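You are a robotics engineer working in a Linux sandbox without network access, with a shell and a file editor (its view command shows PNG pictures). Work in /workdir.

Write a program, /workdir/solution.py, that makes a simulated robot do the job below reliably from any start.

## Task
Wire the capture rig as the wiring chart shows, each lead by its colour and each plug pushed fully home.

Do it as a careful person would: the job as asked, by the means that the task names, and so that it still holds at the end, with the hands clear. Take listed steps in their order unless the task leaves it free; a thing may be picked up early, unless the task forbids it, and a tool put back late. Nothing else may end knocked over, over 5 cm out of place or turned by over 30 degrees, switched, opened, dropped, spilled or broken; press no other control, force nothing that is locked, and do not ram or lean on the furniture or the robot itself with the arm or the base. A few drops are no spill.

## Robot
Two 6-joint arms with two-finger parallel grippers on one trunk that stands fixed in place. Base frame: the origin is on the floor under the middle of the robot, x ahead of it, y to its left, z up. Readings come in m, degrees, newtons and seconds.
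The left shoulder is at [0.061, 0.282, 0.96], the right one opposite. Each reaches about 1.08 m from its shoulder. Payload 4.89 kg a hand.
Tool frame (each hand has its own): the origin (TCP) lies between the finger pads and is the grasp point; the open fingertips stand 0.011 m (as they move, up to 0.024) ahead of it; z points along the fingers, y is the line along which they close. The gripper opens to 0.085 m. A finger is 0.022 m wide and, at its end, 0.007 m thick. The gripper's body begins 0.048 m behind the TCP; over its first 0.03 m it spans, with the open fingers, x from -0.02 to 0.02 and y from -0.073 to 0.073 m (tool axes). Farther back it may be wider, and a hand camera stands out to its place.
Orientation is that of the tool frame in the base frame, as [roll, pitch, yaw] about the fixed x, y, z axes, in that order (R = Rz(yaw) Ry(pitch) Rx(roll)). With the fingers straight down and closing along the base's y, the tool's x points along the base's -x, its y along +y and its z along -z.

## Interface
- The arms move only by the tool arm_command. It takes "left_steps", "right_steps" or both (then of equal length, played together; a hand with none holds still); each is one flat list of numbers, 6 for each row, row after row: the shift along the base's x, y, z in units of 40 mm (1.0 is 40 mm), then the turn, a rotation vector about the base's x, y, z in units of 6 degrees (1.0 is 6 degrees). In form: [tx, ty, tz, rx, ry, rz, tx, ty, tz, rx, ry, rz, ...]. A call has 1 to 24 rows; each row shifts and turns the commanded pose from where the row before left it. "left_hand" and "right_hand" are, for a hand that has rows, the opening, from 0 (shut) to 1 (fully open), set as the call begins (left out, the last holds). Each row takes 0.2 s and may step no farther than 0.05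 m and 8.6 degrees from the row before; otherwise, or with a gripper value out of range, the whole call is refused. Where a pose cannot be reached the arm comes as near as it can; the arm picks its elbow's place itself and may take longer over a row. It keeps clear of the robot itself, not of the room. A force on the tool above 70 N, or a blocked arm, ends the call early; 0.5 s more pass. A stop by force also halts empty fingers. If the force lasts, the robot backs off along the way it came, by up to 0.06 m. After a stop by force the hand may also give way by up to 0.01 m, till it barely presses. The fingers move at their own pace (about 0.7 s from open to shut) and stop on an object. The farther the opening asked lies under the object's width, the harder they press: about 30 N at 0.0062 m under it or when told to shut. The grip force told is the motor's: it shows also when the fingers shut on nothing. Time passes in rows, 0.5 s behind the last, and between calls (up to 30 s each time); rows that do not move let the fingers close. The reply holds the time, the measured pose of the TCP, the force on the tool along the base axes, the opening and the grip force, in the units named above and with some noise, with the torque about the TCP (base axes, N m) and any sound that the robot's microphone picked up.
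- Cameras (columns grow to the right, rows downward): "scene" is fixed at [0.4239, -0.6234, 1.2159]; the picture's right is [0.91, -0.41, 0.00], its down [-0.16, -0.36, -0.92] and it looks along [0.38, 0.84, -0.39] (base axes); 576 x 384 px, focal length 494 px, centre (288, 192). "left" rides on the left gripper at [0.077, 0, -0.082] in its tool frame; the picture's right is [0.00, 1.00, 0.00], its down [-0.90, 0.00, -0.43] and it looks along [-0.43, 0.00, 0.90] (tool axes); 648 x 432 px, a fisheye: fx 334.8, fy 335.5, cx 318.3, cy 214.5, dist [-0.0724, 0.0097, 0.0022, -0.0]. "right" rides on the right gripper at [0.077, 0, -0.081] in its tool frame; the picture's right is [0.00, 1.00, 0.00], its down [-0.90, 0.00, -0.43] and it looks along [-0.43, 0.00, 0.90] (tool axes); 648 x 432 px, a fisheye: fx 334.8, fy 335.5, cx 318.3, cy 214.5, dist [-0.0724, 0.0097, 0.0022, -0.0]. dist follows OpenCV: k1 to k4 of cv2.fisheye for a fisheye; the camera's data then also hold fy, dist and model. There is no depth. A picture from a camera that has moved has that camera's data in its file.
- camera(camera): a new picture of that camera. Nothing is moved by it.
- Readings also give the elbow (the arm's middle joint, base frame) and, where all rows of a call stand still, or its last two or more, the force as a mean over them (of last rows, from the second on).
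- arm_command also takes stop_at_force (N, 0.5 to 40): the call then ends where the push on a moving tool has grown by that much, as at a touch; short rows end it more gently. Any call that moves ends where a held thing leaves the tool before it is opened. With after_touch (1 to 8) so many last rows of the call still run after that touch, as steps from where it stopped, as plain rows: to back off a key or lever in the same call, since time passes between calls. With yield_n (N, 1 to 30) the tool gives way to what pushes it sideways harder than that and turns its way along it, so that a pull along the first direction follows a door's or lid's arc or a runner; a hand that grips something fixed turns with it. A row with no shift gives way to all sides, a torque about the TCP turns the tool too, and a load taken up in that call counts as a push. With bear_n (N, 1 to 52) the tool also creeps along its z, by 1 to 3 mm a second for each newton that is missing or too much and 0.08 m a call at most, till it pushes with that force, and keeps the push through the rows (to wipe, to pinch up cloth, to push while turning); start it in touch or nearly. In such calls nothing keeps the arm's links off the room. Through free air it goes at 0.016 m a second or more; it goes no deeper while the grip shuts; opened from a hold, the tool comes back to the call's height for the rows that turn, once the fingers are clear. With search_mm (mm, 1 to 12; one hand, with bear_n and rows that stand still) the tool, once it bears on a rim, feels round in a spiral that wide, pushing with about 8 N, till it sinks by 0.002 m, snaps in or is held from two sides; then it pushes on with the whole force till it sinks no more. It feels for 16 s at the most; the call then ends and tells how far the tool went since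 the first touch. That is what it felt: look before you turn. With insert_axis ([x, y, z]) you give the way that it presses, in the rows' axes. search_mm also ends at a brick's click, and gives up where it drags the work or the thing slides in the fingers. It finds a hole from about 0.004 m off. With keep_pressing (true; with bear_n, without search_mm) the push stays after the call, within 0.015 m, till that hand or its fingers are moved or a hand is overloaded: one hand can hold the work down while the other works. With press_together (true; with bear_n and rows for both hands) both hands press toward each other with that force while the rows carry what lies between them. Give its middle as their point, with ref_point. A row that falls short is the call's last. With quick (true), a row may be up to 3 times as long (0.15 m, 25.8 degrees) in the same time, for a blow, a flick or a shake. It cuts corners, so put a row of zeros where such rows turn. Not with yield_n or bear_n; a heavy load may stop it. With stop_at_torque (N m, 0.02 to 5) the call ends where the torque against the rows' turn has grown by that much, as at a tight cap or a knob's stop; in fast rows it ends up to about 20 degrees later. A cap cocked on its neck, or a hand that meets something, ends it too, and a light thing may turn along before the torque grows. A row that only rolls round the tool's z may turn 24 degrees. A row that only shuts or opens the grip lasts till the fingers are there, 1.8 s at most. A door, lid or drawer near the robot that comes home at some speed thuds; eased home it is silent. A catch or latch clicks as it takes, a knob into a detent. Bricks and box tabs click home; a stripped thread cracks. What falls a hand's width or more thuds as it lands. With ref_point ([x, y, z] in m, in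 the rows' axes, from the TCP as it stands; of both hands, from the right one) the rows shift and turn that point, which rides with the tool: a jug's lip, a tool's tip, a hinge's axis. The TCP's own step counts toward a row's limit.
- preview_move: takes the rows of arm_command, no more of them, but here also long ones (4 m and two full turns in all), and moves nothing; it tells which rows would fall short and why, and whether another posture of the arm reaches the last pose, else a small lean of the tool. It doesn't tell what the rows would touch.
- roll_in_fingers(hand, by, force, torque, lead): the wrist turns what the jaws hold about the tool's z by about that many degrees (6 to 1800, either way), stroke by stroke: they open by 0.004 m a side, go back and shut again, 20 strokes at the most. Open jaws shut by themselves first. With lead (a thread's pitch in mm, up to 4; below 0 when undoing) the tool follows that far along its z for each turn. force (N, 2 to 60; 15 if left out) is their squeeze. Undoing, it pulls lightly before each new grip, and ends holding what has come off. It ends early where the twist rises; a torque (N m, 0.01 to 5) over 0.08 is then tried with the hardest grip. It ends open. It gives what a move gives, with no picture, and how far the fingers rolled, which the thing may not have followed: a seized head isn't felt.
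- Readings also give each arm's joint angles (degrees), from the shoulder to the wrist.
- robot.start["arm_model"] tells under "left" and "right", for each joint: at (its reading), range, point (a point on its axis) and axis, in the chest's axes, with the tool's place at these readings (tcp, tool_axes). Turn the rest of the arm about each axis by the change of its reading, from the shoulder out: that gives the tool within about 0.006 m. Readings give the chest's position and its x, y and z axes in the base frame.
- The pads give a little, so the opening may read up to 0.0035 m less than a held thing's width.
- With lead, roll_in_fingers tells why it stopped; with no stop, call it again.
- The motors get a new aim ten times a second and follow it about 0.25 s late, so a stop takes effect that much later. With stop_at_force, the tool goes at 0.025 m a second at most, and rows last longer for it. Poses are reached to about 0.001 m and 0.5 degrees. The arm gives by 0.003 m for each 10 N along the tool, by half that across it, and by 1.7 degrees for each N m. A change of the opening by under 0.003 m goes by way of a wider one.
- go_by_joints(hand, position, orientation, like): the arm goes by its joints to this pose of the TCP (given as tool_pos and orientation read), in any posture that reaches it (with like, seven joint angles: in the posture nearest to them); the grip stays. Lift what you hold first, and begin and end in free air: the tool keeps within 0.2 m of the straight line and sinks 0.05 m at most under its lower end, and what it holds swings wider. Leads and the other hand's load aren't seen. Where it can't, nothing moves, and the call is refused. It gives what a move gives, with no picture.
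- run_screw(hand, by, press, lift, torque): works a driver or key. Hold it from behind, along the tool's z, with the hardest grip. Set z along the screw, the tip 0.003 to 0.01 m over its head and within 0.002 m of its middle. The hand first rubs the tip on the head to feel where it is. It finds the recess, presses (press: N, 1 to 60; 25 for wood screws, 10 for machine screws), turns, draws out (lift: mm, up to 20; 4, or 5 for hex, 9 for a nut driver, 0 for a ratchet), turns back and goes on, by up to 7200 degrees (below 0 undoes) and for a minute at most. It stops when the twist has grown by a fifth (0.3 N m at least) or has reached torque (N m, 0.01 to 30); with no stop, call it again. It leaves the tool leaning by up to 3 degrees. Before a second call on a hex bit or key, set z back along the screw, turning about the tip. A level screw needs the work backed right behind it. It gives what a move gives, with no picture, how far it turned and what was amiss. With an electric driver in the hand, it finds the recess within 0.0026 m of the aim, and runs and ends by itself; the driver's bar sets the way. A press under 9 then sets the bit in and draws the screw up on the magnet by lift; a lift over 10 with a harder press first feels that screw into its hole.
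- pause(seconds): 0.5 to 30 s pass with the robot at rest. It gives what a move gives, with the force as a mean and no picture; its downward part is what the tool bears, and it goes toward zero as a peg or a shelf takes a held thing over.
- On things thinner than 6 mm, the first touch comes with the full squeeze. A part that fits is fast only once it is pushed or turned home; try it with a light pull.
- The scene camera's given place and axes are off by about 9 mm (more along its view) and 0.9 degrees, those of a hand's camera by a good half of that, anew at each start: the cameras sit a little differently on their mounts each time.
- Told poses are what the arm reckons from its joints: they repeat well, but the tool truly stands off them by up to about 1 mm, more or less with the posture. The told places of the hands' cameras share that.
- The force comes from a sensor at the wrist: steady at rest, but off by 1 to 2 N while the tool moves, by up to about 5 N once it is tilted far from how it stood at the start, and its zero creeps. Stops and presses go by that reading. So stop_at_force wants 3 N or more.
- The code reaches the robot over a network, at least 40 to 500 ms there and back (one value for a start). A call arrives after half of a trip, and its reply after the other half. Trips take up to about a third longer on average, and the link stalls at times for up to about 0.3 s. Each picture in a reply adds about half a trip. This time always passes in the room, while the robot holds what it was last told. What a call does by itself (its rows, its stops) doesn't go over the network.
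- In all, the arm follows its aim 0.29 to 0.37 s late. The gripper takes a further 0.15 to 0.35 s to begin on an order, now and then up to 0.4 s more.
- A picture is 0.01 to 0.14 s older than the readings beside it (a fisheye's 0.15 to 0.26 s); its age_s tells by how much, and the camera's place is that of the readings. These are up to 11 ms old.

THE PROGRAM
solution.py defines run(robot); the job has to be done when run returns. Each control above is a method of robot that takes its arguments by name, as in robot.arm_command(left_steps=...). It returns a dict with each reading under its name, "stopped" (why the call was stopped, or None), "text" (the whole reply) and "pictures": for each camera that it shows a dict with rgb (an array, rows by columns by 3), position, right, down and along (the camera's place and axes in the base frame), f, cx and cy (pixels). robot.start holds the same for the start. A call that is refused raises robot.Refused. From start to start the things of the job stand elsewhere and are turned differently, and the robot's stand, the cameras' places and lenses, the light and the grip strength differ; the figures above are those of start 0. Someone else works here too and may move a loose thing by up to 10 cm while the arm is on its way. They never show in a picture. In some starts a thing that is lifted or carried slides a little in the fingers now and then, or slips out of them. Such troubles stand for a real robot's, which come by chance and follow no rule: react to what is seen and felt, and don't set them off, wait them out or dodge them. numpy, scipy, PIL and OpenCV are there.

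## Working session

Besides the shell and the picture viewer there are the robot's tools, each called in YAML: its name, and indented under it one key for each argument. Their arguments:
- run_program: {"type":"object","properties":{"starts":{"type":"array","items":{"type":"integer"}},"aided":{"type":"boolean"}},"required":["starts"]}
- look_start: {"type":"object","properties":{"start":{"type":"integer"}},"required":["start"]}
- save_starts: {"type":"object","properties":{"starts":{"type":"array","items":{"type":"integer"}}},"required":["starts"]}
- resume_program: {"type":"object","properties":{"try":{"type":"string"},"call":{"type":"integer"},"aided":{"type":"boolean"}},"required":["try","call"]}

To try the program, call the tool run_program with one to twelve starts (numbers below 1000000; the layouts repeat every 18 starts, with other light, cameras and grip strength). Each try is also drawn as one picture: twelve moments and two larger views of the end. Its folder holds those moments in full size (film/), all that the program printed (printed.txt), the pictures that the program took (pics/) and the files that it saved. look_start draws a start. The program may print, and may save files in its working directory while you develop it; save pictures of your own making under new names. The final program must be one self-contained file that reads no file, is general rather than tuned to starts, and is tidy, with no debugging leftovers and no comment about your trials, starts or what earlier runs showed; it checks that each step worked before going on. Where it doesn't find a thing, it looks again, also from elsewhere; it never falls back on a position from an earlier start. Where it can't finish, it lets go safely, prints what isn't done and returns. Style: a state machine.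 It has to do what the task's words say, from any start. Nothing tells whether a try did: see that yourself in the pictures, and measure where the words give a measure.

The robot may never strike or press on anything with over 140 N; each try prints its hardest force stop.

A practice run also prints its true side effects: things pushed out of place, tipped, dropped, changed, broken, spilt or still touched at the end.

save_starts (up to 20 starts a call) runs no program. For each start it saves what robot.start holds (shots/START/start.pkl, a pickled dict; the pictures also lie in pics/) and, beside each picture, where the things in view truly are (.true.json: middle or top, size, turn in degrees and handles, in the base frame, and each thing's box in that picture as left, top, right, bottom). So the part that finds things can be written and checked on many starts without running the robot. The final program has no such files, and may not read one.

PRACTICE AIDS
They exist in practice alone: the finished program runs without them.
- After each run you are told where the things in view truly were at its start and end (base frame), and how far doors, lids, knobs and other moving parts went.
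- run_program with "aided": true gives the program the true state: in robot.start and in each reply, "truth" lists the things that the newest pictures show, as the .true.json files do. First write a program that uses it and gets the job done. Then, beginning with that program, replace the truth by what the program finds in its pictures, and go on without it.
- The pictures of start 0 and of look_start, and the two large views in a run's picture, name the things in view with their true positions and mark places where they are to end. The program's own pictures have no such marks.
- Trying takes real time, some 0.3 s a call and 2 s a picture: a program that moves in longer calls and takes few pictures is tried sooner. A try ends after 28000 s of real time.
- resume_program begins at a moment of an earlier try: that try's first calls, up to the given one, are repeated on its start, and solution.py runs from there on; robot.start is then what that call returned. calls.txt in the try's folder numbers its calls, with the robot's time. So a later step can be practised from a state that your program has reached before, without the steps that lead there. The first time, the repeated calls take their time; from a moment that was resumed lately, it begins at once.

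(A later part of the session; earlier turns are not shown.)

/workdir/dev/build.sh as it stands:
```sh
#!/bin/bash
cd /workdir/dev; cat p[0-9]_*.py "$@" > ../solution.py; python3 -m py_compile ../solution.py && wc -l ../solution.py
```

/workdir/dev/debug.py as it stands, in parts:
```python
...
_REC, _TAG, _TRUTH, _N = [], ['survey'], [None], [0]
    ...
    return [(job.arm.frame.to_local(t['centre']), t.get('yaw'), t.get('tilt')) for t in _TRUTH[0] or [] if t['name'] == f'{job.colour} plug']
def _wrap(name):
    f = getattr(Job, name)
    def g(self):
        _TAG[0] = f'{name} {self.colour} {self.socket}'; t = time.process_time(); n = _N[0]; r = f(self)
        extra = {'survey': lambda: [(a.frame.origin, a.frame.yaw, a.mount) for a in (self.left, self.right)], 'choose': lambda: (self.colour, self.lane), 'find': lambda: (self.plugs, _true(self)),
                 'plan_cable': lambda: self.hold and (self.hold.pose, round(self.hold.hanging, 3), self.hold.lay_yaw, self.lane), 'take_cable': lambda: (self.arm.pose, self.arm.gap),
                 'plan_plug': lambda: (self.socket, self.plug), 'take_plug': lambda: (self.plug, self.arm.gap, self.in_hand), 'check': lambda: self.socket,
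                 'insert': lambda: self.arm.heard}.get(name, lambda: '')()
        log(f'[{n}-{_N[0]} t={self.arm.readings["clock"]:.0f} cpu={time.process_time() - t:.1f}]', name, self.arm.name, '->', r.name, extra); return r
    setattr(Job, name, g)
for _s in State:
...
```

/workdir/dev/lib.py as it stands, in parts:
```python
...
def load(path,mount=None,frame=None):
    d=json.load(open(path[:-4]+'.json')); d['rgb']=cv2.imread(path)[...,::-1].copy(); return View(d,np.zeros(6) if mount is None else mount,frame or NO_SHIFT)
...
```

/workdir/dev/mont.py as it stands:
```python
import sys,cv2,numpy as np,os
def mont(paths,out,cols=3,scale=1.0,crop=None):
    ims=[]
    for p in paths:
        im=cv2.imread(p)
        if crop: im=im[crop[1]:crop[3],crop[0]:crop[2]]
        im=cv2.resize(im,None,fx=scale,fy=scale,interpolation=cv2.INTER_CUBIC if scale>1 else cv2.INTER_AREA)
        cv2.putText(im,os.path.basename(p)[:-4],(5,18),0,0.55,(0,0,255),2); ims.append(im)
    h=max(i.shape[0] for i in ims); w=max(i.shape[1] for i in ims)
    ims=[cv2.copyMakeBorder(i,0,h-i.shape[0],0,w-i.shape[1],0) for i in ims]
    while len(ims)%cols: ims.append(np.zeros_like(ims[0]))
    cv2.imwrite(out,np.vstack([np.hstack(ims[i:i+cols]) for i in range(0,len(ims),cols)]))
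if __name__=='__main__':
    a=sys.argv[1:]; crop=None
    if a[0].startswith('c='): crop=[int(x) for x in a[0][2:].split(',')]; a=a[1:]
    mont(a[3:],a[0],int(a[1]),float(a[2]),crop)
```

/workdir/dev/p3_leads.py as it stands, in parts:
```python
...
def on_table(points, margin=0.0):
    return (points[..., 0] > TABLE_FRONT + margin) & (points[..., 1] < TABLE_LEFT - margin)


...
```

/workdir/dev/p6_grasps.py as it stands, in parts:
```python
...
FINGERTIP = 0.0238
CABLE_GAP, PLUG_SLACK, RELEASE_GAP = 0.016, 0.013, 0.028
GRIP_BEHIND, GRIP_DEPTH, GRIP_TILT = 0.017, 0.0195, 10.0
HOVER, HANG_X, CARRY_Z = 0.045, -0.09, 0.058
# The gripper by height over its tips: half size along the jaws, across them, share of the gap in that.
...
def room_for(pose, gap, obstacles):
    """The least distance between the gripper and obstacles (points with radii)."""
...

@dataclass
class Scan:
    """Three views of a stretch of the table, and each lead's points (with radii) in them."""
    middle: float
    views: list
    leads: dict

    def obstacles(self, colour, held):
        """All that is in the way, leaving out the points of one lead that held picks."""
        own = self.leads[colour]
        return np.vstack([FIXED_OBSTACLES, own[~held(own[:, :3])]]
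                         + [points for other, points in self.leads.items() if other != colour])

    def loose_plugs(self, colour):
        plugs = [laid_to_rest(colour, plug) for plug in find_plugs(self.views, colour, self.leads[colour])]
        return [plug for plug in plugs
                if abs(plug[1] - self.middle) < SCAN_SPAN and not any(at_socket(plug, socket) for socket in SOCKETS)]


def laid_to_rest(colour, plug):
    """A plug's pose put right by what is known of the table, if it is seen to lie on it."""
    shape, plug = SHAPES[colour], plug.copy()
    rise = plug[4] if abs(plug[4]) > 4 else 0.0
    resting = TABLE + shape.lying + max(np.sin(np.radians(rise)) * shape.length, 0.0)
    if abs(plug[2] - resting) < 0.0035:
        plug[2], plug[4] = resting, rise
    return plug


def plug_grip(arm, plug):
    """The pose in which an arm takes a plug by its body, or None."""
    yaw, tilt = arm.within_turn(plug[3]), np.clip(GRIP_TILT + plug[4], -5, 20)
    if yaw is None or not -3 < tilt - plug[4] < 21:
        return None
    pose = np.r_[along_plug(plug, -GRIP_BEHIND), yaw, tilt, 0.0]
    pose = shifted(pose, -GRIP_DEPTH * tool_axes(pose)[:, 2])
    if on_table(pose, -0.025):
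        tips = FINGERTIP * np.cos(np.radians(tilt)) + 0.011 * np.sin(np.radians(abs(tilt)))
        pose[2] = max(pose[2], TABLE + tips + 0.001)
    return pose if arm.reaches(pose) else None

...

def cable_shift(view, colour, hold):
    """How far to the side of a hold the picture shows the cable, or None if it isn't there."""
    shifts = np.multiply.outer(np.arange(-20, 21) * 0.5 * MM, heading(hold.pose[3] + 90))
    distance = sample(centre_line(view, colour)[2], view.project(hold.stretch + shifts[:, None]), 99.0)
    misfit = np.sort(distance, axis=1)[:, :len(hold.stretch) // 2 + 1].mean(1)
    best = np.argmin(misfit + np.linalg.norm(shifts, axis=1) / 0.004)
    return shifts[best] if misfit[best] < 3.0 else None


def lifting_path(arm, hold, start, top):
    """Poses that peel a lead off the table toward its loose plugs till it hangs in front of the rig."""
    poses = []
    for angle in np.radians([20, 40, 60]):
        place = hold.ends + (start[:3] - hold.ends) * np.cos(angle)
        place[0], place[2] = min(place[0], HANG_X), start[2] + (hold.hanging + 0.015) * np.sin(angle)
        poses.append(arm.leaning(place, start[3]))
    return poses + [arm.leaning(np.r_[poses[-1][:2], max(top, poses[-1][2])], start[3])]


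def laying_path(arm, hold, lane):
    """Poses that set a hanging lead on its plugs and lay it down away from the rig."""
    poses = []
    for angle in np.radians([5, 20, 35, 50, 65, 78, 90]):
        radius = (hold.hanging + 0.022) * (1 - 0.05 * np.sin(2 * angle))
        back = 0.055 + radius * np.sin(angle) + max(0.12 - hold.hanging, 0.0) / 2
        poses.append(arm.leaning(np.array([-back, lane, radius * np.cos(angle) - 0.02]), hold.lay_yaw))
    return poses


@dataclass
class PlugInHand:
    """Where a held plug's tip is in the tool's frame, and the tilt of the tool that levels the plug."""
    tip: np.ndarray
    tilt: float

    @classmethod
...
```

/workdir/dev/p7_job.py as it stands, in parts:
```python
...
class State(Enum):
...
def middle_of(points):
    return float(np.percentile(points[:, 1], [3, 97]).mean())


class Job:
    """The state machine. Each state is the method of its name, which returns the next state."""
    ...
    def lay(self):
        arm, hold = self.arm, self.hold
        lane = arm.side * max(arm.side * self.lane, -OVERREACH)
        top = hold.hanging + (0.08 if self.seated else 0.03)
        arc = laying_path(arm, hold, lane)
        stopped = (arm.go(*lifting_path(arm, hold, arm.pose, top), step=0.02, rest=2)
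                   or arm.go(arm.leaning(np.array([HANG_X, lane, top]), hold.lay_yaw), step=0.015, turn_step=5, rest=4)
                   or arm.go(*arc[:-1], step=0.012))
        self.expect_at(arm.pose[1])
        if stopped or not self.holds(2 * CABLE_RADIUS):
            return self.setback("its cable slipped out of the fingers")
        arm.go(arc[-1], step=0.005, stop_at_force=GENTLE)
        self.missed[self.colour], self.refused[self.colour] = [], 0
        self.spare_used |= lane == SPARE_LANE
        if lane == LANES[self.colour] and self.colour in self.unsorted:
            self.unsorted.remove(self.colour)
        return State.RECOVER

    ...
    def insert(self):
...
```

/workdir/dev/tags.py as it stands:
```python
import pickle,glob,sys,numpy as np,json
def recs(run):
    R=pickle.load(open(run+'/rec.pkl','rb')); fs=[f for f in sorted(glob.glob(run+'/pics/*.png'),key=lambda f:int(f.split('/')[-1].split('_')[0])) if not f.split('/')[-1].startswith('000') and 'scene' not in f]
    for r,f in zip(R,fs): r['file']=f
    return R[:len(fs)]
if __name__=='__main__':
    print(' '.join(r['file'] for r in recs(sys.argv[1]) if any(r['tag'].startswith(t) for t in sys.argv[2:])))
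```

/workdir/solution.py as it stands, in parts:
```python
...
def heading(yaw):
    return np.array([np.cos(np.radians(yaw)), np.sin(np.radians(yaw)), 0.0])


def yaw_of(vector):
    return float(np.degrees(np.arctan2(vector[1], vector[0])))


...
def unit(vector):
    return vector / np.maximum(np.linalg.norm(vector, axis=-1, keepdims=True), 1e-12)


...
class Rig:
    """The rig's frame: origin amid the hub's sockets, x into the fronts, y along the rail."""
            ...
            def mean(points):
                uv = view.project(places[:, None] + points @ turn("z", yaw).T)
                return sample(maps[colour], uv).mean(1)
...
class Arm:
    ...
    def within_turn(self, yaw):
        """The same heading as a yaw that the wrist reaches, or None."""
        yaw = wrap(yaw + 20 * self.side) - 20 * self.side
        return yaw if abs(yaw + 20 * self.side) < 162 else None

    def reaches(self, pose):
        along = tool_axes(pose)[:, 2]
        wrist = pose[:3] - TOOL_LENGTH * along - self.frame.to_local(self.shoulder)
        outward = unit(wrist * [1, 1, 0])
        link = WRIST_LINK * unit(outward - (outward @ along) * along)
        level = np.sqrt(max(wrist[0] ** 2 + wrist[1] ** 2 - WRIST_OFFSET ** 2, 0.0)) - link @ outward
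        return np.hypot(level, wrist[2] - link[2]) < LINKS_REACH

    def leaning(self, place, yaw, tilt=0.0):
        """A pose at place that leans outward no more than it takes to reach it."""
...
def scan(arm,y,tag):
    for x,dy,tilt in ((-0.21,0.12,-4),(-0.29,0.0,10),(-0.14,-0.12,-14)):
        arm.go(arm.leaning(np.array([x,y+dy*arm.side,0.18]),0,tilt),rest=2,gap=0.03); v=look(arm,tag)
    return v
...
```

```bash
cd /workdir; dev/build.sh debug.py
```

```text
1324 ../solution.py
```

run_program:
  starts: [0]
  aided: true

```text
start 0: the program crashed; ended at 384 s after 154 calls; force stops 0; side effects: rig green lead a on the floor; rig green lead b on the floor; picture: runs/009_start0/film.png
truly, at the start (base frame, m): red lead middle [0.68, 0.319, 0.743]; red plug middle [0.65, 0.183, 0.746], turned 176.0 degrees; red plug middle [0.686, 0.196, 0.747], turned 170.0 degrees; blue lead middle [0.717, -0.042, 0.743]; blue plug middle [0.668, 0.091, 0.747], turned 10.0 degrees; blue plug middle [0.718, 0.085, 0.747], turned 11.0 degrees; green lead middle [0.731, 0.205, 0.744]; green plug middle [0.768, 0.068, 0.747], turned -158.0 degrees; green plug middle [0.806, 0.101, 0.747], turned -157.0 degrees; yellow lead middle [0.728, -0.151, 0.744]; yellow plug middle [0.755, -0.013, 0.747], turned -22.0 degrees; yellow plug middle [0.801, -0.043, 0.746], turned -22.0 degrees
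truly, at the end (base frame, m): red lead middle [0.638, 0.359, 0.741]; red plug middle [0.707, 0.205, 0.746], turned -149.0 degrees; red plug middle [0.779, 0.389, 0.746], turned -99.0 degrees; blue lead middle [0.647, 0.17, 0.742]; blue plug middle [0.771, 0.23, 0.748], turned -92.0 degrees; blue plug middle [0.784, 0.137, 0.747], turned -88.0 degrees; green lead middle [0.543, -0.087, 0.003]; green plug middle [0.409, -0.216, 0.007], turned 139.0 degrees; yellow lead middle [0.64, -0.234, 0.742]; yellow plug middle [0.779, -0.199, 0.746], turned -87.0 degrees; yellow plug middle [0.706, -0.147, 0.746], turned -28.0 degrees; roller post middle [0.733, -0.545, 0.764], turned -90.0 degrees
green lead: not found
Traceback (most recent call last):
  File "solution.py", line 1268, in run
    state = getattr(job, state.name.lower())()
  File "solution.py", line 1312, in g
    _TAG[0] = f'{name} {self.colour} {self.socket}'; t = time.process_time(); n = _N[0]; r = f(self)
                                                                                             ~^^^^^^
  File "solution.py", line 1081, in find
    for middle in [middle_of(known)] * (len(known) > 0) + [0.0, 0.3, -0.35]:
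                   ~~~~~~~~~^^^^^^^
  File "solution.py", line 979, in middle_of
    return float(np.percentile(points[:, 1], [3, 97]).mean())
                 ~~~~~~~~~~~~~^^^^^^^^^^^^^^^^^^^^^^^
IndexError: index -1 is out of bounds for axis 0 with size 0
```

```bash
cd /workdir; cut -c1-330 runs/009_start0/log.txt
```

```text
    scan 0.2 rec 5
      {'green': 564, 'blue': 327, 'yellow': 218, 'red': 616}
    scan -0.2 rec 13
      {'green': 317, 'blue': 533, 'yellow': 640, 'red': 99}
[0-34 t=58 cpu=3.2] survey right -> CHOOSE [(array([0.8621, 0.065 , 0.7896]), 0.05434221189794351, array([-0.0014, -0.    ,  0.0037, -0.0071, -0.0019,  0.008 ])), (array([0.8619, 0.0655, 0.7897]), 0.035104984591031944, array([-0.0062, -0.0042,  0.0027, -0.0065, -0.0089, -0.0033]))]
[34-34 t=58 cpu=0.0] choose right -> FIND ('yellow', -0.32)
    scan -0.196 rec 16
      {'green': 322, 'blue': 541, 'yellow': 624, 'red': 100}
[34-40 t=68 cpu=1.5] find right -> PLAN_CABLE ([array([-0.1029, -0.0657, -0.044 , 68.2563,  0.    ,  1.948 ]), array([-0.0573, -0.0964, -0.044 , 68.2735,  0.    ,  4.2458])], [(array([-0.1069, -0.0784, -0.0427]), -22.0, 88), (array([-0.0609, -0.1085, -0.0437]), -22.0, 90)])
    cable_path (59, array([-0.118 , -0.1034, -0.044 ]), array([-0.0599, -0.1031, -0.0425]), array([0.    , 0.4708]))
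[40-40 t=68 cpu=0.1] plan_cable right -> TAKE_CABLE (array([ -0.173 ,  -0.3015,  -0.0282, -34.329 ,   0.    ,   0.    ]), np.float64(0.222), np.float64(-90.0), -0.32)
    cable_shift [0. 0. 0.]
    call 43 stop: stopped in row 20 (right hand): the force on the tool changed by as much as was asked; the commanded pose now  | heard  [ -0.1732  -0.3014  -0.0256 -34.4351  -0.      -0.1   ] gap 0.0164 F [-0.2, -0.1, 0.5]
[40-45 t=83 cpu=0.1] take_cable right -> LAY (array([ -0.1733,  -0.3016,  -0.0246, -33.9351,   0.1   ,  -0.2   ]), 0.0036)
[45-50 t=104 cpu=0.0] lay right -> RECOVER 
[50-52 t=109 cpu=0.0] recover right -> CHOOSE 
[52-52 t=109 cpu=0.0] choose right -> FIND ('blue', -0.48)
    scan -0.09 rec 20
      {'green': 460, 'blue': 608, 'yellow': 566, 'red': 318}
[52-58 t=119 cpu=1.3] find right -> PLAN_CABLE ([array([-0.1969,  0.0392, -0.043 , 99.9367,  0.    ,  0.5682]), array([-0.1462,  0.0323, -0.043 , 98.0082,  0.    ,  1.6741])], [(array([-0.1939,  0.0256, -0.0427]), 10.0, 90), (array([-0.1439,  0.0186, -0.0427]), 8.0, 90)])
    cable_path (59, array([-0.1407, -0.0071, -0.043 ]), array([-0.1959,  0.0316, -0.0433]), array([0.    , 0.4721]))
[58-58 t=119 cpu=0.1] plan_cable right -> TAKE_CABLE (array([ -0.137 ,  -0.2007,  -0.0282, -12.8648,   0.    ,   0.    ]), np.float64(0.221), np.float64(-90.0), -0.48)
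    cable_shift [0. 0. 0.]
    call 61 stop: stopped in row 20 (right hand): the force on the tool changed by as much as was asked; the commanded pose now  | heard  [ -0.1367  -0.201   -0.0256 -12.9351   0.      -0.3   ] gap 0.016 F [-0.4, -0.4, 0.7]
[58-63 t=134 cpu=0.1] take_cable right -> LAY (array([ -0.1368,  -0.201 ,  -0.0243, -12.9351,  -0.1   ,  -0.3   ]), 0.0036)
[63-69 t=159 cpu=0.0] lay right -> RECOVER 
[69-71 t=164 cpu=0.0] recover right -> CHOOSE 
[71-71 t=164 cpu=0.0] choose right -> FIND ('green', -0.09)
    scan 0.123 rec 24
      {'green': 597, 'blue': 8, 'yellow': 236, 'red': 569}
[71-78 t=176 cpu=1.4] find left -> PLAN_CABLE ([array([ -0.0897,  -0.0085,  -0.043 , -67.379 ,   0.    ,   4.558 ]), array([ -0.0511,   0.0242,  -0.043 , -65.9618,   0.    ,   7.4264])], [(array([-0.0941,  0.003 , -0.0426]), -158.0, 90), (array([-0.0561,  0.036 , -0.0426]), -157.0, 90)])
    cable_path (58, array([-0.0674,  0.0606, -0.043 ]), array([-0.0942,  0.0015, -0.0419]), array([0.    , 0.4693]))
[78-78 t=176 cpu=0.1] plan_cable left -> TAKE_CABLE (array([ -0.1261,   0.2086,  -0.0282, -62.6828,   0.    ,   0.    ]), np.float64(0.28), np.float64(90.0), -0.09)
    cable_shift [0.0004 0.0002 0.    ]
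    call 81 stop: stopped in row 20 (left hand): the force on the tool changed by as much as was asked; the commanded pose now l | heard  [ -0.1255   0.2092  -0.0253 -62.8543   0.2      0.    ] gap 0.0156 F [-0.1, 0.4, 0.5]
[78-83 t=191 cpu=0.1] take_cable left -> LAY (array([ -0.1254,   0.2092,  -0.024 , -62.8543,  -0.1   ,  -0.3   ]), 0.0032)
[83-89 t=219 cpu=0.1] lay left -> RECOVER 
    call 90 stop:  | heard thud, thud [-0.3565 -0.0898 -0.02   89.9457 -0.      0.    ] gap 0.0283 F [0.1, 0.4, -0.6]
[89-91 t=224 cpu=0.0] recover left -> CHOOSE 
[91-91 t=224 cpu=0.0] choose left -> FIND ('red', 0.32)
    scan 0.234 rec 28
      {'green': 0, 'blue': 0, 'yellow': 14, 'red': 629}
[91-97 t=235 cpu=1.6] find left -> PLAN_CABLE ([array([ -0.2139,   0.1032,  -0.044 , -93.5507,   0.    ,  -2.5747]), array([ -0.1064,   0.1253,  -0.044 , -75.2428,   0.    ,   3.1897])], [(array([-0.212 ,  0.1182, -0.0436]), 176.0, 90), (array([-0.109 ,  0.1401, -0.0436]), -166.0, 90)])
    cable_path (58, array([-0.1168,  0.1646, -0.044 ]), array([-0.2134,  0.1121, -0.0432]), array([0.    , 0.4702]))
[97-97 t=235 cpu=0.1] plan_cable left -> TAKE_CABLE (array([-0.1884,  0.3462, -0.0282, 20.5958,  0.    ,  0.    ]), np.float64(0.224), np.float64(90.0), 0.32)
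    cable_shift [-0.  0.  0.]
    call 100 stop: stopped in row 20 (left hand): the force on the tool changed by as much as was asked; the commanded pose now l | heard  [-0.1886  0.3454 -0.0254 20.7457 -0.1     0.    ] gap 0.0156 F [-0.8, -0.3, 0.4]
[97-102 t=250 cpu=0.1] take_cable left -> LAY (array([-0.1884,  0.3452, -0.0243, 20.7457, -0.1   ,  0.    ]), 0.0036)
[102-107 t=271 cpu=0.0] lay left -> RECOVER 
[107-109 t=276 cpu=0.0] recover left -> CHOOSE 
[109-109 t=276 cpu=0.0] choose left -> FIND ('blue', 0.09)
    scan -0.45 rec 32
      {'green': 0, 'blue': 661, 'yellow': 571, 'red': 0}
[109-116 t=288 cpu=1.3] find right -> PLAN_CABLE ([array([-0.0734, -0.4071, -0.043 ,  3.653 ,  0.    ,  0.1993]), array([-0.0658, -0.4908, -0.043 ,  6.6182,  0.    , -0.8933])], [(array([-0.0851, -0.4085, -0.0427]), -87.0, 90), (array([-0.0782, -0.4925, -0.0427]), -84.0, 90)])
    cable_path (58, array([-0.1054, -0.4954, -0.043 ]), array([-0.0816, -0.4078, -0.0418]), array([0.    , 0.4697]))
[116-116 t=288 cpu=0.1] plan_cable right -> TAKE_CABLE (array([-0.3014, -0.4792, -0.0372, 84.0897,  0.    ,  0.    ]), np.float64(0.223), np.float64(90.0), 0.09)
    cable_shift [-0.0005  0.0001  0.    ]
[116-120 t=302 cpu=0.1] take_cable right -> LAY (array([-0.3017, -0.4786, -0.0375, 84.1649, -0.    , -0.2   ]), 0.0032)
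[120-126 t=330 cpu=0.1] lay right -> RECOVER 
[126-128 t=334 cpu=0.0] recover right -> CHOOSE 
[128-128 t=334 cpu=0.0] choose right -> FIND ('green', None)
    scan -0.09 rec 36
      {'green': 0, 'blue': 594, 'yellow': 554, 'red': 365}
    scan 0.0 rec 39
      {'green': 0, 'blue': 622, 'yellow': 431, 'red': 484}
    scan 0.3 rec 42
      {'green': 0, 'blue': 521, 'yellow': 0, 'red': 652}
    scan -0.35 rec 45
      {'green': 0, 'blue': 227, 'yellow': 653, 'red': 0}
  SETBACK green not found
[128-154 t=383 cpu=3.6] find right -> RECOVER ([array([-0.0734, -0.4071, -0.043 ,  3.653 ,  0.    ,  0.1993]), array([-0.0658, -0.4908, -0.043 ,  6.6182,  0.    , -0.8933])], [(array([-0.453 , -0.2812, -0.7827]), 139.0, 90), (array([-0.185 , -0.2464, -0.7827]), -148.0, 90)])
[154-154 t=383 cpu=0.0] recover right -> CHOOSE 
[154-154 t=383 cpu=0.0] choose right -> FIND ('green', None)
```

View /workdir/runs/009_start0/film.png

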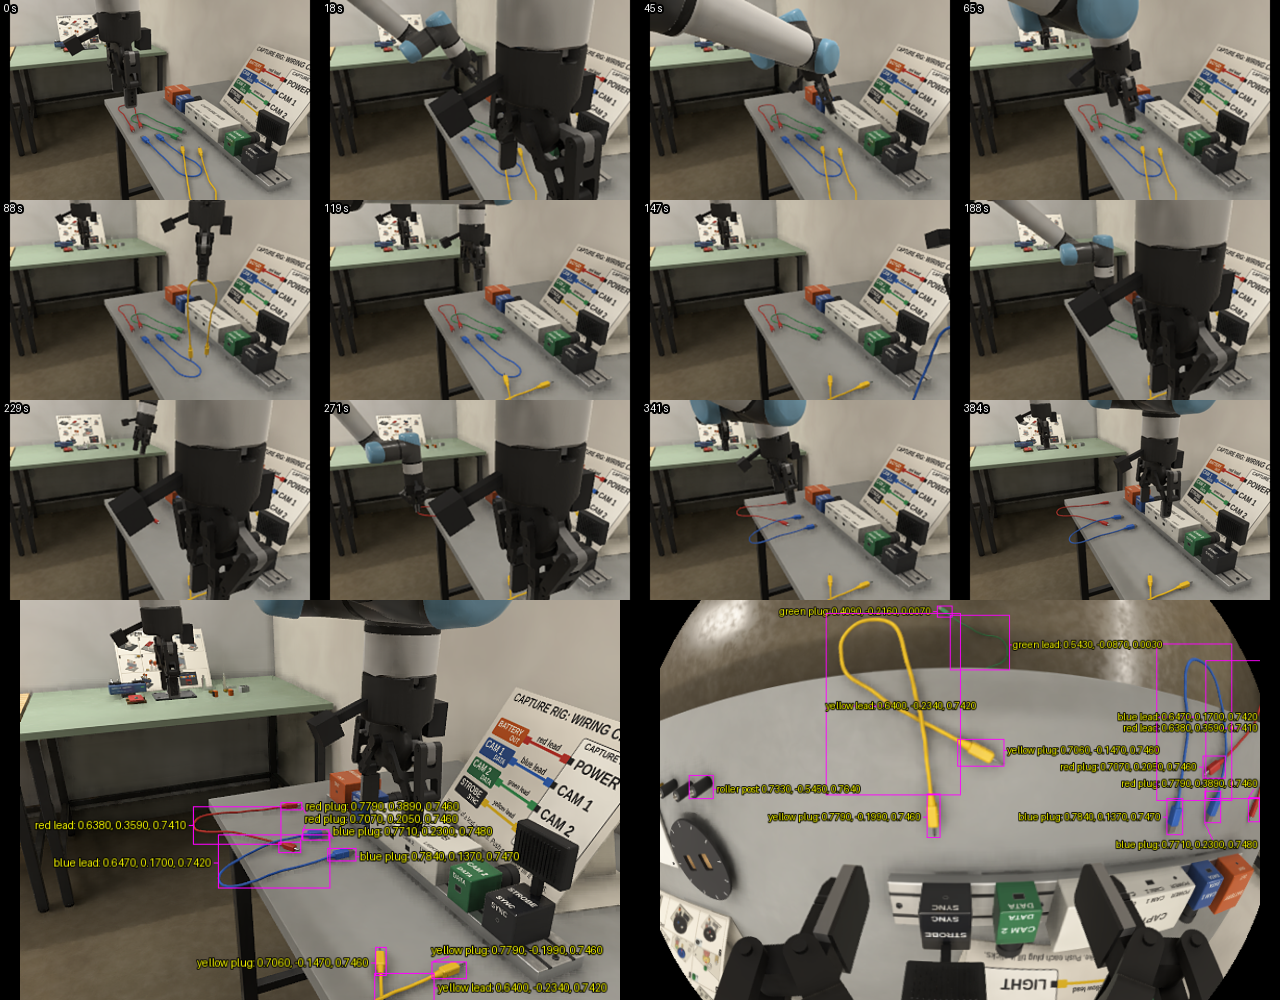

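```bash
cd /workdir/dev
python3 - <<'E'
s=open('p6_grasps.py').read()
a=s.index('@dataclass\nclass Hold'); b=s.index('def cable_shift')
s=s[:a]+'''@dataclass
class Hold:
    """A grip on a cable: its places in the jaws, where the loose plugs lie, the shortest and the
    longest stretch that will hang, and the tool's yaw for laying it down."""
    pose: np.ndarray
    stretch: np.ndarray
    ends: np.ndarray
    short: float
    long: float
    lay_yaw: float

    @property
    def sticking_out(self):
        """How far the plug may stand out from under the fingers, as a short stretch does not hang."""
        return 0.7 * max(0.12 - self.short, 0.0)


def cable_hold(arm, scan, colour, path, lengths, socket, crosswise, avoid):
    """The best grip for lifting a lead: its middle, or near the loose plug if the other is in. Or None."""
    best, best_score = None, -np.inf
    for index in range(1, len(path) - 1):
        place, length, tangent = path[index], lengths[index], unit(path[index - 1] - path[index + 1])
        if socket:
            amiss, short, long = abs(length - (0.09 if crosswise else 0.035)) / 0.06, length, length
        else:
            off_middle = abs(length - CABLE_LENGTH / 2) + max(lengths[0], 0.0)
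            amiss, short, long = off_middle / 0.015, CABLE_LENGTH / 2 - off_middle, CABLE_LENGTH / 2 + off_middle
        if abs(tangent[2]) > 0.75 or not 0.012 < short <= CABLE_LENGTH / 2:
            continue
        lowest = TABLE + FINGERTIP - 0.002 if on_table(place, -0.024) else -np.inf
        if place[2] < lowest - FINGERTIP + 0.002:
            continue
        stretch = path[max(index - 3, 0):index + 4]
        dense = cKDTree(np.linspace(stretch[:-1], stretch[1:], 4).reshape(-1, 3))
        obstacles = scan.obstacles(colour, lambda points: dense.query(points)[0] < 0.0045)
        ends = path[0] if socket else (path[0] + path[-1]) / 2
        for flip in (0, 180) if crosswise or not socket else (0,):
            yaw = arm.within_turn(yaw_of(tangent) + flip)
            if yaw is None:
                continue
            pose = np.r_[place[:2], max(place[2] + 0.014, lowest), yaw, 0.0, 0.0]
            lay_yaw = -90.0 * np.copysign(1, np.cross(heading(yaw), path.mean(0) - place)[2])
            lay_yaw = 0.0 if socket and not crosswise else lay_yaw
            room = room_for(pose, CABLE_GAP, obstacles)
            score = min(room, 0.003) / 0.0015 - amiss - abs(lay_yaw - yaw) / 400 - abs(yaw) / 600
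            score -= 2 * sum(np.linalg.norm(place[:2] - tried[:2]) < 0.012 for tried in avoid)
            if room > -0.002 and score > best_score and arm.reaches(pose):
                best, best_score = Hold(pose, stretch, ends, short, min(long, 0.30), lay_yaw), score
    return best


'''+s[b:]
s=s.replace('min(place[0], HANG_X), start[2] + (hold.hanging + 0.015)','min(place[0], HANG_X - hold.sticking_out), start[2] + (hold.long + 0.015)')
a=s.index('def laying_path'); b=s.index('@dataclass\nclass PlugInHand')
s=s[:a]+'''def laying_path(arm, hold, lane):
    """Poses that set a hanging lead on its plugs near the rig and draw it down away from there.

    The path ends so that no more than the lead's bend reaches over the table's front edge.
    """
    first, last = hold.short + 0.008, min((hold.short + hold.long) / 2 + 0.036, hold.short + 0.12)
    poses = []
    for share in (0.03, 0.2, 0.38, 0.55, 0.72, 0.87, 1.0):
        radius, angle = first + (last - first) * share ** 1.5, share * np.pi / 2
        place = np.array([TOUCH_X - hold.sticking_out - radius * np.sin(angle), lane,
                          TABLE + 0.021 + 0.009 * share + radius * np.cos(angle)])
        poses.append(arm.leaning(place, hold.lay_yaw))
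    return [arm.leaning(poses[0][:3] + [0.0, 0.0, hold.long - hold.short + 0.025], hold.lay_yaw)] + poses


'''+s[b:]
s=s.replace('HOVER, HANG_X, CARRY_Z = 0.045, -0.09, 0.058','HOVER, HANG_X, TOUCH_X, CARRY_Z = 0.045, -0.09, -0.04, 0.058')
s=s.replace('CABLE_GAP, PLUG_SLACK, RELEASE_GAP = 0.016,','CABLE_GAP, PLUG_SLACK, RELEASE_GAP = 0.013,')
open('p6_grasps.py','w').write(s)

s=open('p7_job.py').read()
s=s.replace('top = hold.hanging +','top = hold.long +').replace('np.array([HANG_X, lane, top]), hold.lay_yaw), step=0.015, turn_step=5, rest=4)','over_lane, hold.lay_yaw), step=0.015, turn_step=5, rest=4)')
s=s.replace('''        arc = laying_path(arm, hold, lane)
''','''        over_lane, arc = np.array([HANG_X - hold.sticking_out, lane, top]), laying_path(arm, hold, lane)
''')
s=s.replace('[middle_of(known)] * (len(known) > 0) + [0.0','([middle_of(known)] if len(known) else []) + [0.0')
open('p7_job.py','w').write(s)

s=open('debug.py').read()
s=s.replace("round(self.hold.hanging, 3)","round(float(self.hold.short), 3), round(float(self.hold.long), 3)")
s=s.replace('''r.name, extra); return r
''','''r.name, extra); _dump(self, r); return r
''')
s=s.replace('def _wrap(name):','''_STATES = []
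def _dump(job, state):
    d = {k: v for k, v in vars(job).items() if k not in ('left', 'right', 'arm', 'scan', 'hold', 'in_hand')}
    _STATES.append(pickle.dumps(dict(call=_N[0], state=state.name, job=d, arm=job.arm.name, hold=job.hold and vars(job.hold), in_hand=job.in_hand and vars(job.in_hand),
        model=job.arm.readings['arm_model'], arms={a.name: (a.mount, a.frame.origin, a.frame.yaw, a.yaw) for a in (job.left, job.right)})))
    pickle.dump(_STATES, open('states.pkl', 'wb'))
def restore(robot, blob):
    import base64, zlib
    d = pickle.loads(zlib.decompress(base64.b64decode(blob))); start = dict(robot.start); start.setdefault('arm_model', d['model'])
    class R:
        def __getattr__(s, k): return start if k == 'start' else getattr(robot, k)
    if 'chest position' not in start or 'left_tool_pos' not in start: start.update(robot.pause(seconds=0.5)); _N[0] += 1
    job = Job(R()); vars(job).update(d['job']); _N[0] += d['call']
    for a in (job.left, job.right):
        a.mount, o, y, a.yaw = d['arms'][a.name]; a.frame = Rig(o, y)
    job.arm = getattr(job, d['arm']); job.hold = d['hold'] and Hold(**d['hold']); job.in_hand = d['in_hand'] and PlugInHand(**d['in_hand'])
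    return job, State[d['state']]
def _wrap(name):''')
open('debug.py','w').write(s)
E
cat > mkresume.py <<'E'
"""mkresume.py run call [extra.py]: builds solution.py that goes on from the first dumped state at that call."""
import sys,pickle,zlib,base64,subprocess,os
S=[(pickle.loads(b),b) for b in pickle.load(open(sys.argv[1]+'/states.pkl','rb'))]
d,b=[s for s in S if s[0]['call']==int(sys.argv[2])][0]; print('resume at',d['call'],d['state'],d['job']['colour'])
open('/workdir/dev/resume.py','w').write(f'''
_BLOB = {base64.b64encode(zlib.compress(b))!r}
def run(robot):
    job, state = restore(robot, _BLOB)
    while state is not State.DONE:
        state = getattr(job, state.name.lower())()
''')
subprocess.run(['/workdir/dev/build.sh','debug.py','resume.py']+sys.argv[3:])
E
./build.sh debug.py
```

```text
1356 ../solution.py
```

run_program:
  starts: [0]
  aided: true

```text
start 0: the program ran to its end; ended at 740 s after 299 calls; force stops 0; side effects: none; picture: runs/010_start0/film.png
truly, at the start (base frame, m): red lead middle [0.68, 0.319, 0.743]; red plug middle [0.65, 0.183, 0.746], turned 176.0 degrees; red plug middle [0.686, 0.196, 0.747], turned 170.0 degrees; blue lead middle [0.717, -0.042, 0.743]; blue plug middle [0.668, 0.091, 0.747], turned 10.0 degrees; blue plug middle [0.718, 0.085, 0.747], turned 11.0 degrees; green lead middle [0.731, 0.205, 0.744]; green plug middle [0.768, 0.068, 0.747], turned -158.0 degrees; green plug middle [0.806, 0.101, 0.747], turned -157.0 degrees; yellow lead middle [0.728, -0.151, 0.744]; yellow plug middle [0.755, -0.013, 0.747], turned -22.0 degrees; yellow plug middle [0.801, -0.043, 0.746], turned -22.0 degrees
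truly, at the end (base frame, m): red lead middle [0.725, 0.237, 0.766]; red plug middle [0.848, 0.143, 0.79], turned -90.0 degrees; red plug middle [0.848, 0.325, 0.79], turned -90.0 degrees; blue lead middle [0.722, 0.157, 0.764]; blue plug middle [0.85, 0.23, 0.79], turned -90.0 degrees; blue plug middle [0.849, 0.091, 0.79], turned -90.0 degrees; green lead middle [0.722, -0.026, 0.765]; green plug middle [0.849, -0.1, 0.79], turned -90.0 degrees; green plug middle [0.85, 0.039, 0.79], turned -90.0 degrees; yellow lead middle [0.724, -0.102, 0.766]; yellow plug middle [0.85, -0.013, 0.79], turned -90.0 degrees; yellow plug middle [0.85, -0.185, 0.79], turned -90.0 degrees; roller post middle [0.733, -0.545, 0.764], turned -90.0 degrees; roller post middle [0.739, -0.6, 0.764], turned -90.0 degrees; roller post middle [0.733, -0.655, 0.764], turned -90.0 degrees
All eight plugs are home.
```

```bash
cd /workdir; grep -vE "^      \{|recover|choose|cable_shift|cable_path" runs/010_start0/log.txt | sed -e 's/array//g' -e 's/stopped in row//' -e 's/the force on the tool changed by as much as was asked.*| heard/FORCE/' -e 's/  */ /g' | cut -c1-250 | tail -n +28; python3 - <<'E'
import sys; sys.path.insert(0,'dev')
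from tags import recs
from mont import mont
R=recs('runs/010_start0')
mont([r['file'] for r in R if r['tag'].startswith('scan')][2::3][6:],'v/a.png',3,0.7)
mont([r['file'] for r in R if r['tag'].startswith('check')][-8:],'v/b.png',4,0.6)
E
```

```text
 scan -0.45 rec 32
[108-115 t=283 cpu=1.6] find right -> PLAN_CABLE ([([-0.0671, -0.4246, -0.043 , -1.8152, 0. , 3.5861]), ([-0.0641, -0.5019, -0.043 , 2.8232, 0. , -4.0568])], [(([-0.0799, -0.4241, -0.0428]), -92.0, 90), (([-0.0771, -0.5031, -0.0428]), -87.0, 90)])
[115-115 t=283 cpu=0.1] plan_cable right -> TAKE_CABLE (([-0.2984, -0.4804, -0.0361, 87.8368, 0. , 0. ]), 0.219, 0.221, np.float64(90.0), 0.09)
[115-119 t=297 cpu=0.1] take_cable right -> LAY (([-0.2989, -0.4798, -0.0366, 87.5791, -0.1 , -0.2 ]), 0.0032)
[119-125 t=325 cpu=0.1] lay right -> RECOVER 
 scan -0.069 rec 36
[127-133 t=340 cpu=1.7] find right -> PLAN_PLUG ([([-0.059 , -0.0639, -0.043 , -0.3465, 0. , -0.0307]), ([-0.0726, -0.1569, -0.043 , -4.0434, 0. , -4.0509])], [(([-0.0843, -0.156 , -0.0428]), -94.0, 90), (([-0.0711, -0.0641, -0.0428]), -91.0, 90)])
 plug_room (0.0297, ([-0.059 , -0.0639, -0.043 , -0.3465, 0. , -0.0307]))
 plug_room (0.0304, ([-0.0726, -0.1569, -0.043 , -4.0434, 0. , -4.0509]))
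[133-133 t=340 cpu=0.0] plan_plug right -> TAKE_PLUG ('CAM 2 DATA', ([-0.0726, -0.1569, -0.043 , -4.0434, 0. , -4.0509]))
[133-137 t=353 cpu=0.2] take_plug right -> CARRY (([-0.0719, -0.1568, -0.043 , -4.3062, 0.0271, 0.2812]), 0.0152, PlugInHand(tip=([-0.0304, 0. , 0.0247]), tilt=np.float64(9.972916458234323)))
[137-140 t=363 cpu=0.0] carry right -> INSERT 
 call 141 stop: 9 (right hand): FORCE [-0.0294 -0.1653 0.0192 0.3791 9.7 -0.1 ] gap 0.0148 F [1.9, 0.6, -1.2]
 call 142 stop: 9 (right hand): FORCE snap [-0.0209 -0.1649 0.0192 0.1791 9.4 -0. ] gap 0.0148 F [-1.8, 0.1, -1.6]
[140-144 t=373 cpu=0.0] insert right -> CHECK snap
 standing_out 0.0
[144-146 t=375 cpu=0.3] check right -> CHOOSE CAM 2 DATA
 scan -0.1 rec 41
[146-152 t=384 cpu=1.1] find right -> PLAN_PLUG ([([-0.055 , -0.0599, -0.043 , 10.5285, 0. , 0.9223])], [(([-0.0133, -0.1652, 0.0002]), -90.0, 90), (([-0.0671, -0.0621, -0.0428]), -79.0, 90)])
 plug_room (0.0293, ([-0.055 , -0.0599, -0.043 , 10.5285, 0. , 0.9223]))
[152-152 t=384 cpu=0.0] plan_plug right -> TAKE_PLUG ('hub CAM 2', ([-0.055 , -0.0599, -0.043 , 10.5285, 0. , 0.9223]))
[152-156 t=395 cpu=0.1] take_plug right -> CARRY (([-0.0541, -0.0596, -0.043 , 10.6027, 0.0339, 0.9547]), 0.0148, PlugInHand(tip=([-0.0301, -0. , 0.0246]), tilt=np.float64(9.66608705830754)))
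[156-158 t=404 cpu=0.0] carry right -> INSERT 
 call 159 stop: 10 (right hand): FORCE [-0.0299 -0.0257 0.0189 -0.2209 10. 0.1 ] gap 0.0148 F [-0.3, -0.4, -0.8]
 call 160 stop: 9 (right hand): FORCE snap [-0.0202 -0.0255 0.0194 -0.2209 9.2 -0. ] gap 0.0148 F [-2.1, -0.3, -1.5]
[158-162 t=415 cpu=0.0] insert right -> CHECK snap
 standing_out 0.0
[162-164 t=416 cpu=0.2] check right -> CHOOSE hub CAM 2
 scan 0.102 rec 46
[164-171 t=431 cpu=1.7] find left -> PLAN_PLUG ([([-0.0643, 0.0638, -0.043 , 2.6673, 0. , -2.0231]), ([-0.0666, 0.154 , -0.043 , 2.6882, 0. , 1.5315])], [(([-0.0798, 0.1529, -0.0443]), -87.0, 90), (([-0.0771, 0.0629, -0.0443]), -87.0, 90)])
 plug_room (0.0297, ([-0.0643, 0.0638, -0.043 , 2.6673, 0. , -2.0231]))
 plug_room (0.0305, ([-0.0666, 0.154 , -0.043 , 2.6882, 0. , 1.5315]))
[171-171 t=431 cpu=0.0] plan_plug left -> TAKE_PLUG ('CAM 1 DATA', ([-0.0666, 0.154 , -0.043 , 2.6882, 0. , 1.5315]))
[171-175 t=443 cpu=0.2] take_plug left -> CARRY (([-0.0668, 0.1544, -0.043 , 3.2289, 0.0156, 1.2388]), 0.0152, PlugInHand(tip=([-0.0296, 0. , 0.0243]), tilt=np.float64(9.78443552003543)))
[175-176 t=450 cpu=0.0] carry left -> INSERT 
 call 177 stop: 10 (left hand): FORCE [-0.0279 0.1648 0.0188 -0.1725 10.2 0.2 ] gap 0.0148 F [1.9, 0.2, -0.3]
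 call 178 stop: 8 (left hand): FORCE snap [-0.0199 0.1644 0.0187 -0.0725 9.9 0.1 ] gap 0.0148 F [-2.6, 0.5, 1.8]
[176-180 t=460 cpu=0.0] insert left -> CHECK snap
 standing_out 0.0
[180-182 t=462 cpu=0.3] check left -> CHOOSE CAM 1 DATA
 scan 0.103 rec 51
[182-188 t=472 cpu=1.4] find left -> PLAN_PLUG ([([ -0.0584, 0.0573, -0.043 , -12.8402, 0. , 4.2432])], [(([-0.0118, 0.1647, -0.0013]), -90.0, 90), (([-0.0711, 0.0599, -0.0443]), -103.0, 90)])
 plug_room (0.029, ([ -0.0584, 0.0573, -0.043 , -12.8402, 0. , 4.2432]))
[188-188 t=472 cpu=0.0] plan_plug left -> TAKE_PLUG ('hub CAM 1', ([ -0.0584, 0.0573, -0.043 , -12.8402, 0. , 4.2432]))
[188-192 t=483 cpu=0.2] take_plug left -> CARRY (([ -0.0586, 0.0578, -0.043 , -11.9979, 0.0486, 4.1848]), 0.0148, PlugInHand(tip=([-0.0292, -0. , 0.0253]), tilt=np.float64(10.151396096630236)))
[192-195 t=494 cpu=0.0] carry left -> INSERT 
 call 196 stop: 10 (left hand): FORCE [-0.0283 0.0258 0.0196 -0.1725 10.3 -0. ] gap 0.0148 F [1.9, -0.6, -2.1]
 call 197 stop: 9 (left hand): FORCE snap [-0.02 0.0257 0.0198 -0.1725 9.7 -0. ] gap 0.0148 F [-1.6, 0.1, -1.5]
[195-199 t=504 cpu=0.0] insert left -> CHECK snap
 standing_out 0.0
[199-201 t=506 cpu=0.2] check left -> CHOOSE hub CAM 1
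 scan -0.302 rec 56
[201-208 t=519 cpu=1.1] find right -> PLAN_PLUG ([([-0.0661, -0.3266, -0.044 , 9.9335, 0. , -0.3166]), ([-0.0688, -0.2392, -0.044 , 10.1881, 0. , -1.1735])], [(([-0.0805, -0.2411, -0.0438]), -80.0, 90), (([-0.0787, -0.3291, -0.0438]), -80.0, 90)])
 plug_room (0.0313, ([-0.0661, -0.3266, -0.044 , 9.9335, 0. , -0.3166]))
 plug_room (0.0302, ([-0.0688, -0.2392, -0.044 , 10.1881, 0. , -1.1735]))
[208-208 t=519 cpu=0.0] plan_plug right -> TAKE_PLUG ('hub LIGHT', ([-0.0688, -0.2392, -0.044 , 10.1881, 0. , -1.1735]))
[208-212 t=530 cpu=0.1] take_plug right -> CARRY (([-0.0679, -0.2387, -0.044 , 10.236 , 0.0597, -0.7584]), 0.0123, PlugInHand(tip=([-0.0301, -0. , 0.0258]), tilt=np.float64(10.04032642445486)))
[212-214 t=544 cpu=0.0] carry right -> INSERT 
 call 215 stop: 10 (right hand): FORCE [-0.0274 -0.078 0.0195 0.0791 10.3 0.2 ] gap 0.0123 F [2.6, 1.0, -0.6]
 call 216 stop: | heard snap [-0.0189 -0.0779 0.0198 0.0791 9.5 -0.2 ] gap 0.0123 F [-17.2, -2.3, 2.3]
 SHORT 216 [-0.0122 -0.078 0.0195 0.0791 10.3 0.2 ] [-0.0066 0.0001 0.0003 0. -0.8 -0.4 ]
 SHORT 218 [-0.029 -0.0779 0.1 0.0791 9.6 -0.2 ] [ 0.0051 -0.0006 0.0001 0.1 0.5 -0.2 ]
[214-218 t=555 cpu=0.0] insert right -> CHECK snap
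 standing_out -0.0005
[218-220 t=556 cpu=0.2] check right -> CHOOSE hub LIGHT
 scan -0.302 rec 61
[220-226 t=567 cpu=1.1] find right -> PLAN_PLUG ([([ -0.0675, -0.3308, -0.044 , -42.997 , 0. , -3.4145])], [(([-0.0122, -0.0782, 0.0002]), -90.0, 90), (([-0.0767, -0.3221, -0.0438]), -133.0, 90)])
 plug_room (0.0274, ([ -0.0675, -0.3308, -0.044 , -42.997 , 0. , -3.4145]))
[226-226 t=567 cpu=0.0] plan_plug right -> TAKE_PLUG ('STROBE SYNC', ([ -0.0675, -0.3308, -0.044 , -42.997 , 0. , -3.4145]))
[226-230 t=579 cpu=0.1] take_plug right -> CARRY (([ -0.0668, -0.3314, -0.044 , -42.9992, -0.0081, -2.7678]), 0.0123, PlugInHand(tip=([-0.0304, 0. , 0.0266]), tilt=np.float64(10.108075400753675)))
[230-231 t=588 cpu=0.0] carry right -> INSERT 
 call 232 stop: 10 (right hand): FORCE [-0.029 -0.2497 0.0209 -0.2209 10. -0.3 ] gap 0.0123 F [0.6, 0.2, -1.0]
 call 233 stop: 9 (right hand): FORCE snap [-0.0188 -0.2498 0.0213 -0.2209 9.3 -0.4 ] gap 0.0123 F [-2.1, -0.6, -0.2]
[231-235 t=598 cpu=0.0] insert right -> CHECK snap
 standing_out 0.0005
[235-237 t=599 cpu=0.1] check right -> CHOOSE STROBE SYNC
 scan 0.312 rec 66
[237-244 t=612 cpu=1.2] find left -> PLAN_PLUG ([([-0.0634, 0.3417, -0.044 , -2.3871, 0. , -0.1421]), ([-0.0616, 0.2715, -0.044 , -2.6484, 0. , 0.6376])], [(([-0.0774, 0.2719, -0.0453]), -92.0, 90), (([-0.0782, 0.3419, -0.0453]), -92.0, 90)])
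 plug_room (0.0299, ([-0.0634, 0.3417, -0.044 , -2.3871, 0. , -0.1421]))
 plug_room (0.0313, ([-0.0616, 0.2715, -0.044 , -2.6484, 0. , 0.6376]))
[244-244 t=612 cpu=0.0] plan_plug left -> TAKE_PLUG ('hub POWER', ([-0.0616, 0.2715, -0.044 , -2.6484, 0. , 0.6376]))
[244-248 t=624 cpu=0.1] take_plug left -> CARRY (([-0.0617, 0.2715, -0.044 , -2.472 , 0.0235, 0.4637]), 0.0123, PlugInHand(tip=([-0.0266, 0. , 0.0253]), tilt=np.float64(9.97647892507479)))
[248-252 t=642 cpu=0.0] carry left -> INSERT 
 call 253 stop: 10 (left hand): FORCE [-0.0252 0.0778 0.0205 -0.1725 10.1 -0.2 ] gap 0.0123 F [1.8, -0.4, -2.2]
 call 254 stop: 7 (left hand): FORCE snap [-0.019 0.0779 0.0204 -0.1725 9.7 -0.2 ] gap 0.0123 F [-2.4, 0.0, 0.3]
[252-256 t=652 cpu=0.0] insert left -> CHECK snap
 standing_out -0.001
[256-258 t=653 cpu=0.2] check left -> CHOOSE hub POWER
 scan 0.317 rec 71
 scan 0.203 rec 74
[258-270 t=674 cpu=2.1] find left -> PLAN_PLUG ([([-0.0681, 0.3433, -0.044 , 47.6613, 0. , 3.1625])], [(([-0.014 , 0.0777, -0.0013]), -90.0, 90), (([-0.0783, 0.3319, -0.0453]), -42.0, 90)])
 plug_room (0.0234, ([-0.0681, 0.3433, -0.044 , 47.6613, 0. , 3.1625]))
[270-270 t=674 cpu=0.0] plan_plug left -> TAKE_PLUG ('BATTERY OUT', ([-0.0681, 0.3433, -0.044 , 47.6613, 0. , 3.1625]))
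[270-274 t=686 cpu=0.1] take_plug left -> CARRY (([-0.0684, 0.3434, -0.044 , 47.8121, -0.041 , 2.8139]), 0.0123, PlugInHand(tip=([-0.0261, 0. , 0.0257]), tilt=np.float64(10.241046178208567)))
[274-275 t=695 cpu=0.0] carry left -> INSERT 
 call 276 stop: 10 (left hand): FORCE [-0.0253 0.2596 0.0207 -0.0725 10.3 -0. ] gap 0.0123 F [1.4, -1.4, -1.2]
 call 277 stop: 7 (left hand): FORCE snap [-0.0188 0.2595 0.0205 -0.0725 10.1 0.1 ] gap 0.0123 F [-2.3, -0.8, -0.6]
[275-279 t=705 cpu=0.0] insert left -> CHECK snap
 standing_out -0.001
[279-281 t=706 cpu=0.1] check left -> CHOOSE BATTERY OUT
[281-281 t=706 cpu=0.0] inspect left -> CHECK 
 standing_out -0.001
[281-283 t=709 cpu=0.1] check left -> CHECK BATTERY OUT
 standing_out 0.0
[283-285 t=712 cpu=0.2] check left -> CHECK CAM 1 DATA
 standing_out -0.0005
[285-287 t=714 cpu=0.2] check left -> CHECK hub POWER
 standing_out 0.0
[287-289 t=717 cpu=0.2] check left -> CHECK hub CAM 1
 standing_out -0.0005
[289-292 t=727 cpu=0.2] check right -> CHECK hub CAM 2
 standing_out -0.0005
[292-294 t=730 cpu=0.2] check right -> CHECK hub LIGHT
 standing_out 0.0
[294-296 t=732 cpu=0.2] check right -> CHECK CAM 2 DATA
 standing_out -0.0005
[296-298 t=735 cpu=0.1] check right -> CHOOSE STROBE SYNC
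[298-298 t=735 cpu=0.0] inspect right -> FINISH 
[298-299 t=739 cpu=0.0] finish right -> DONE 
```

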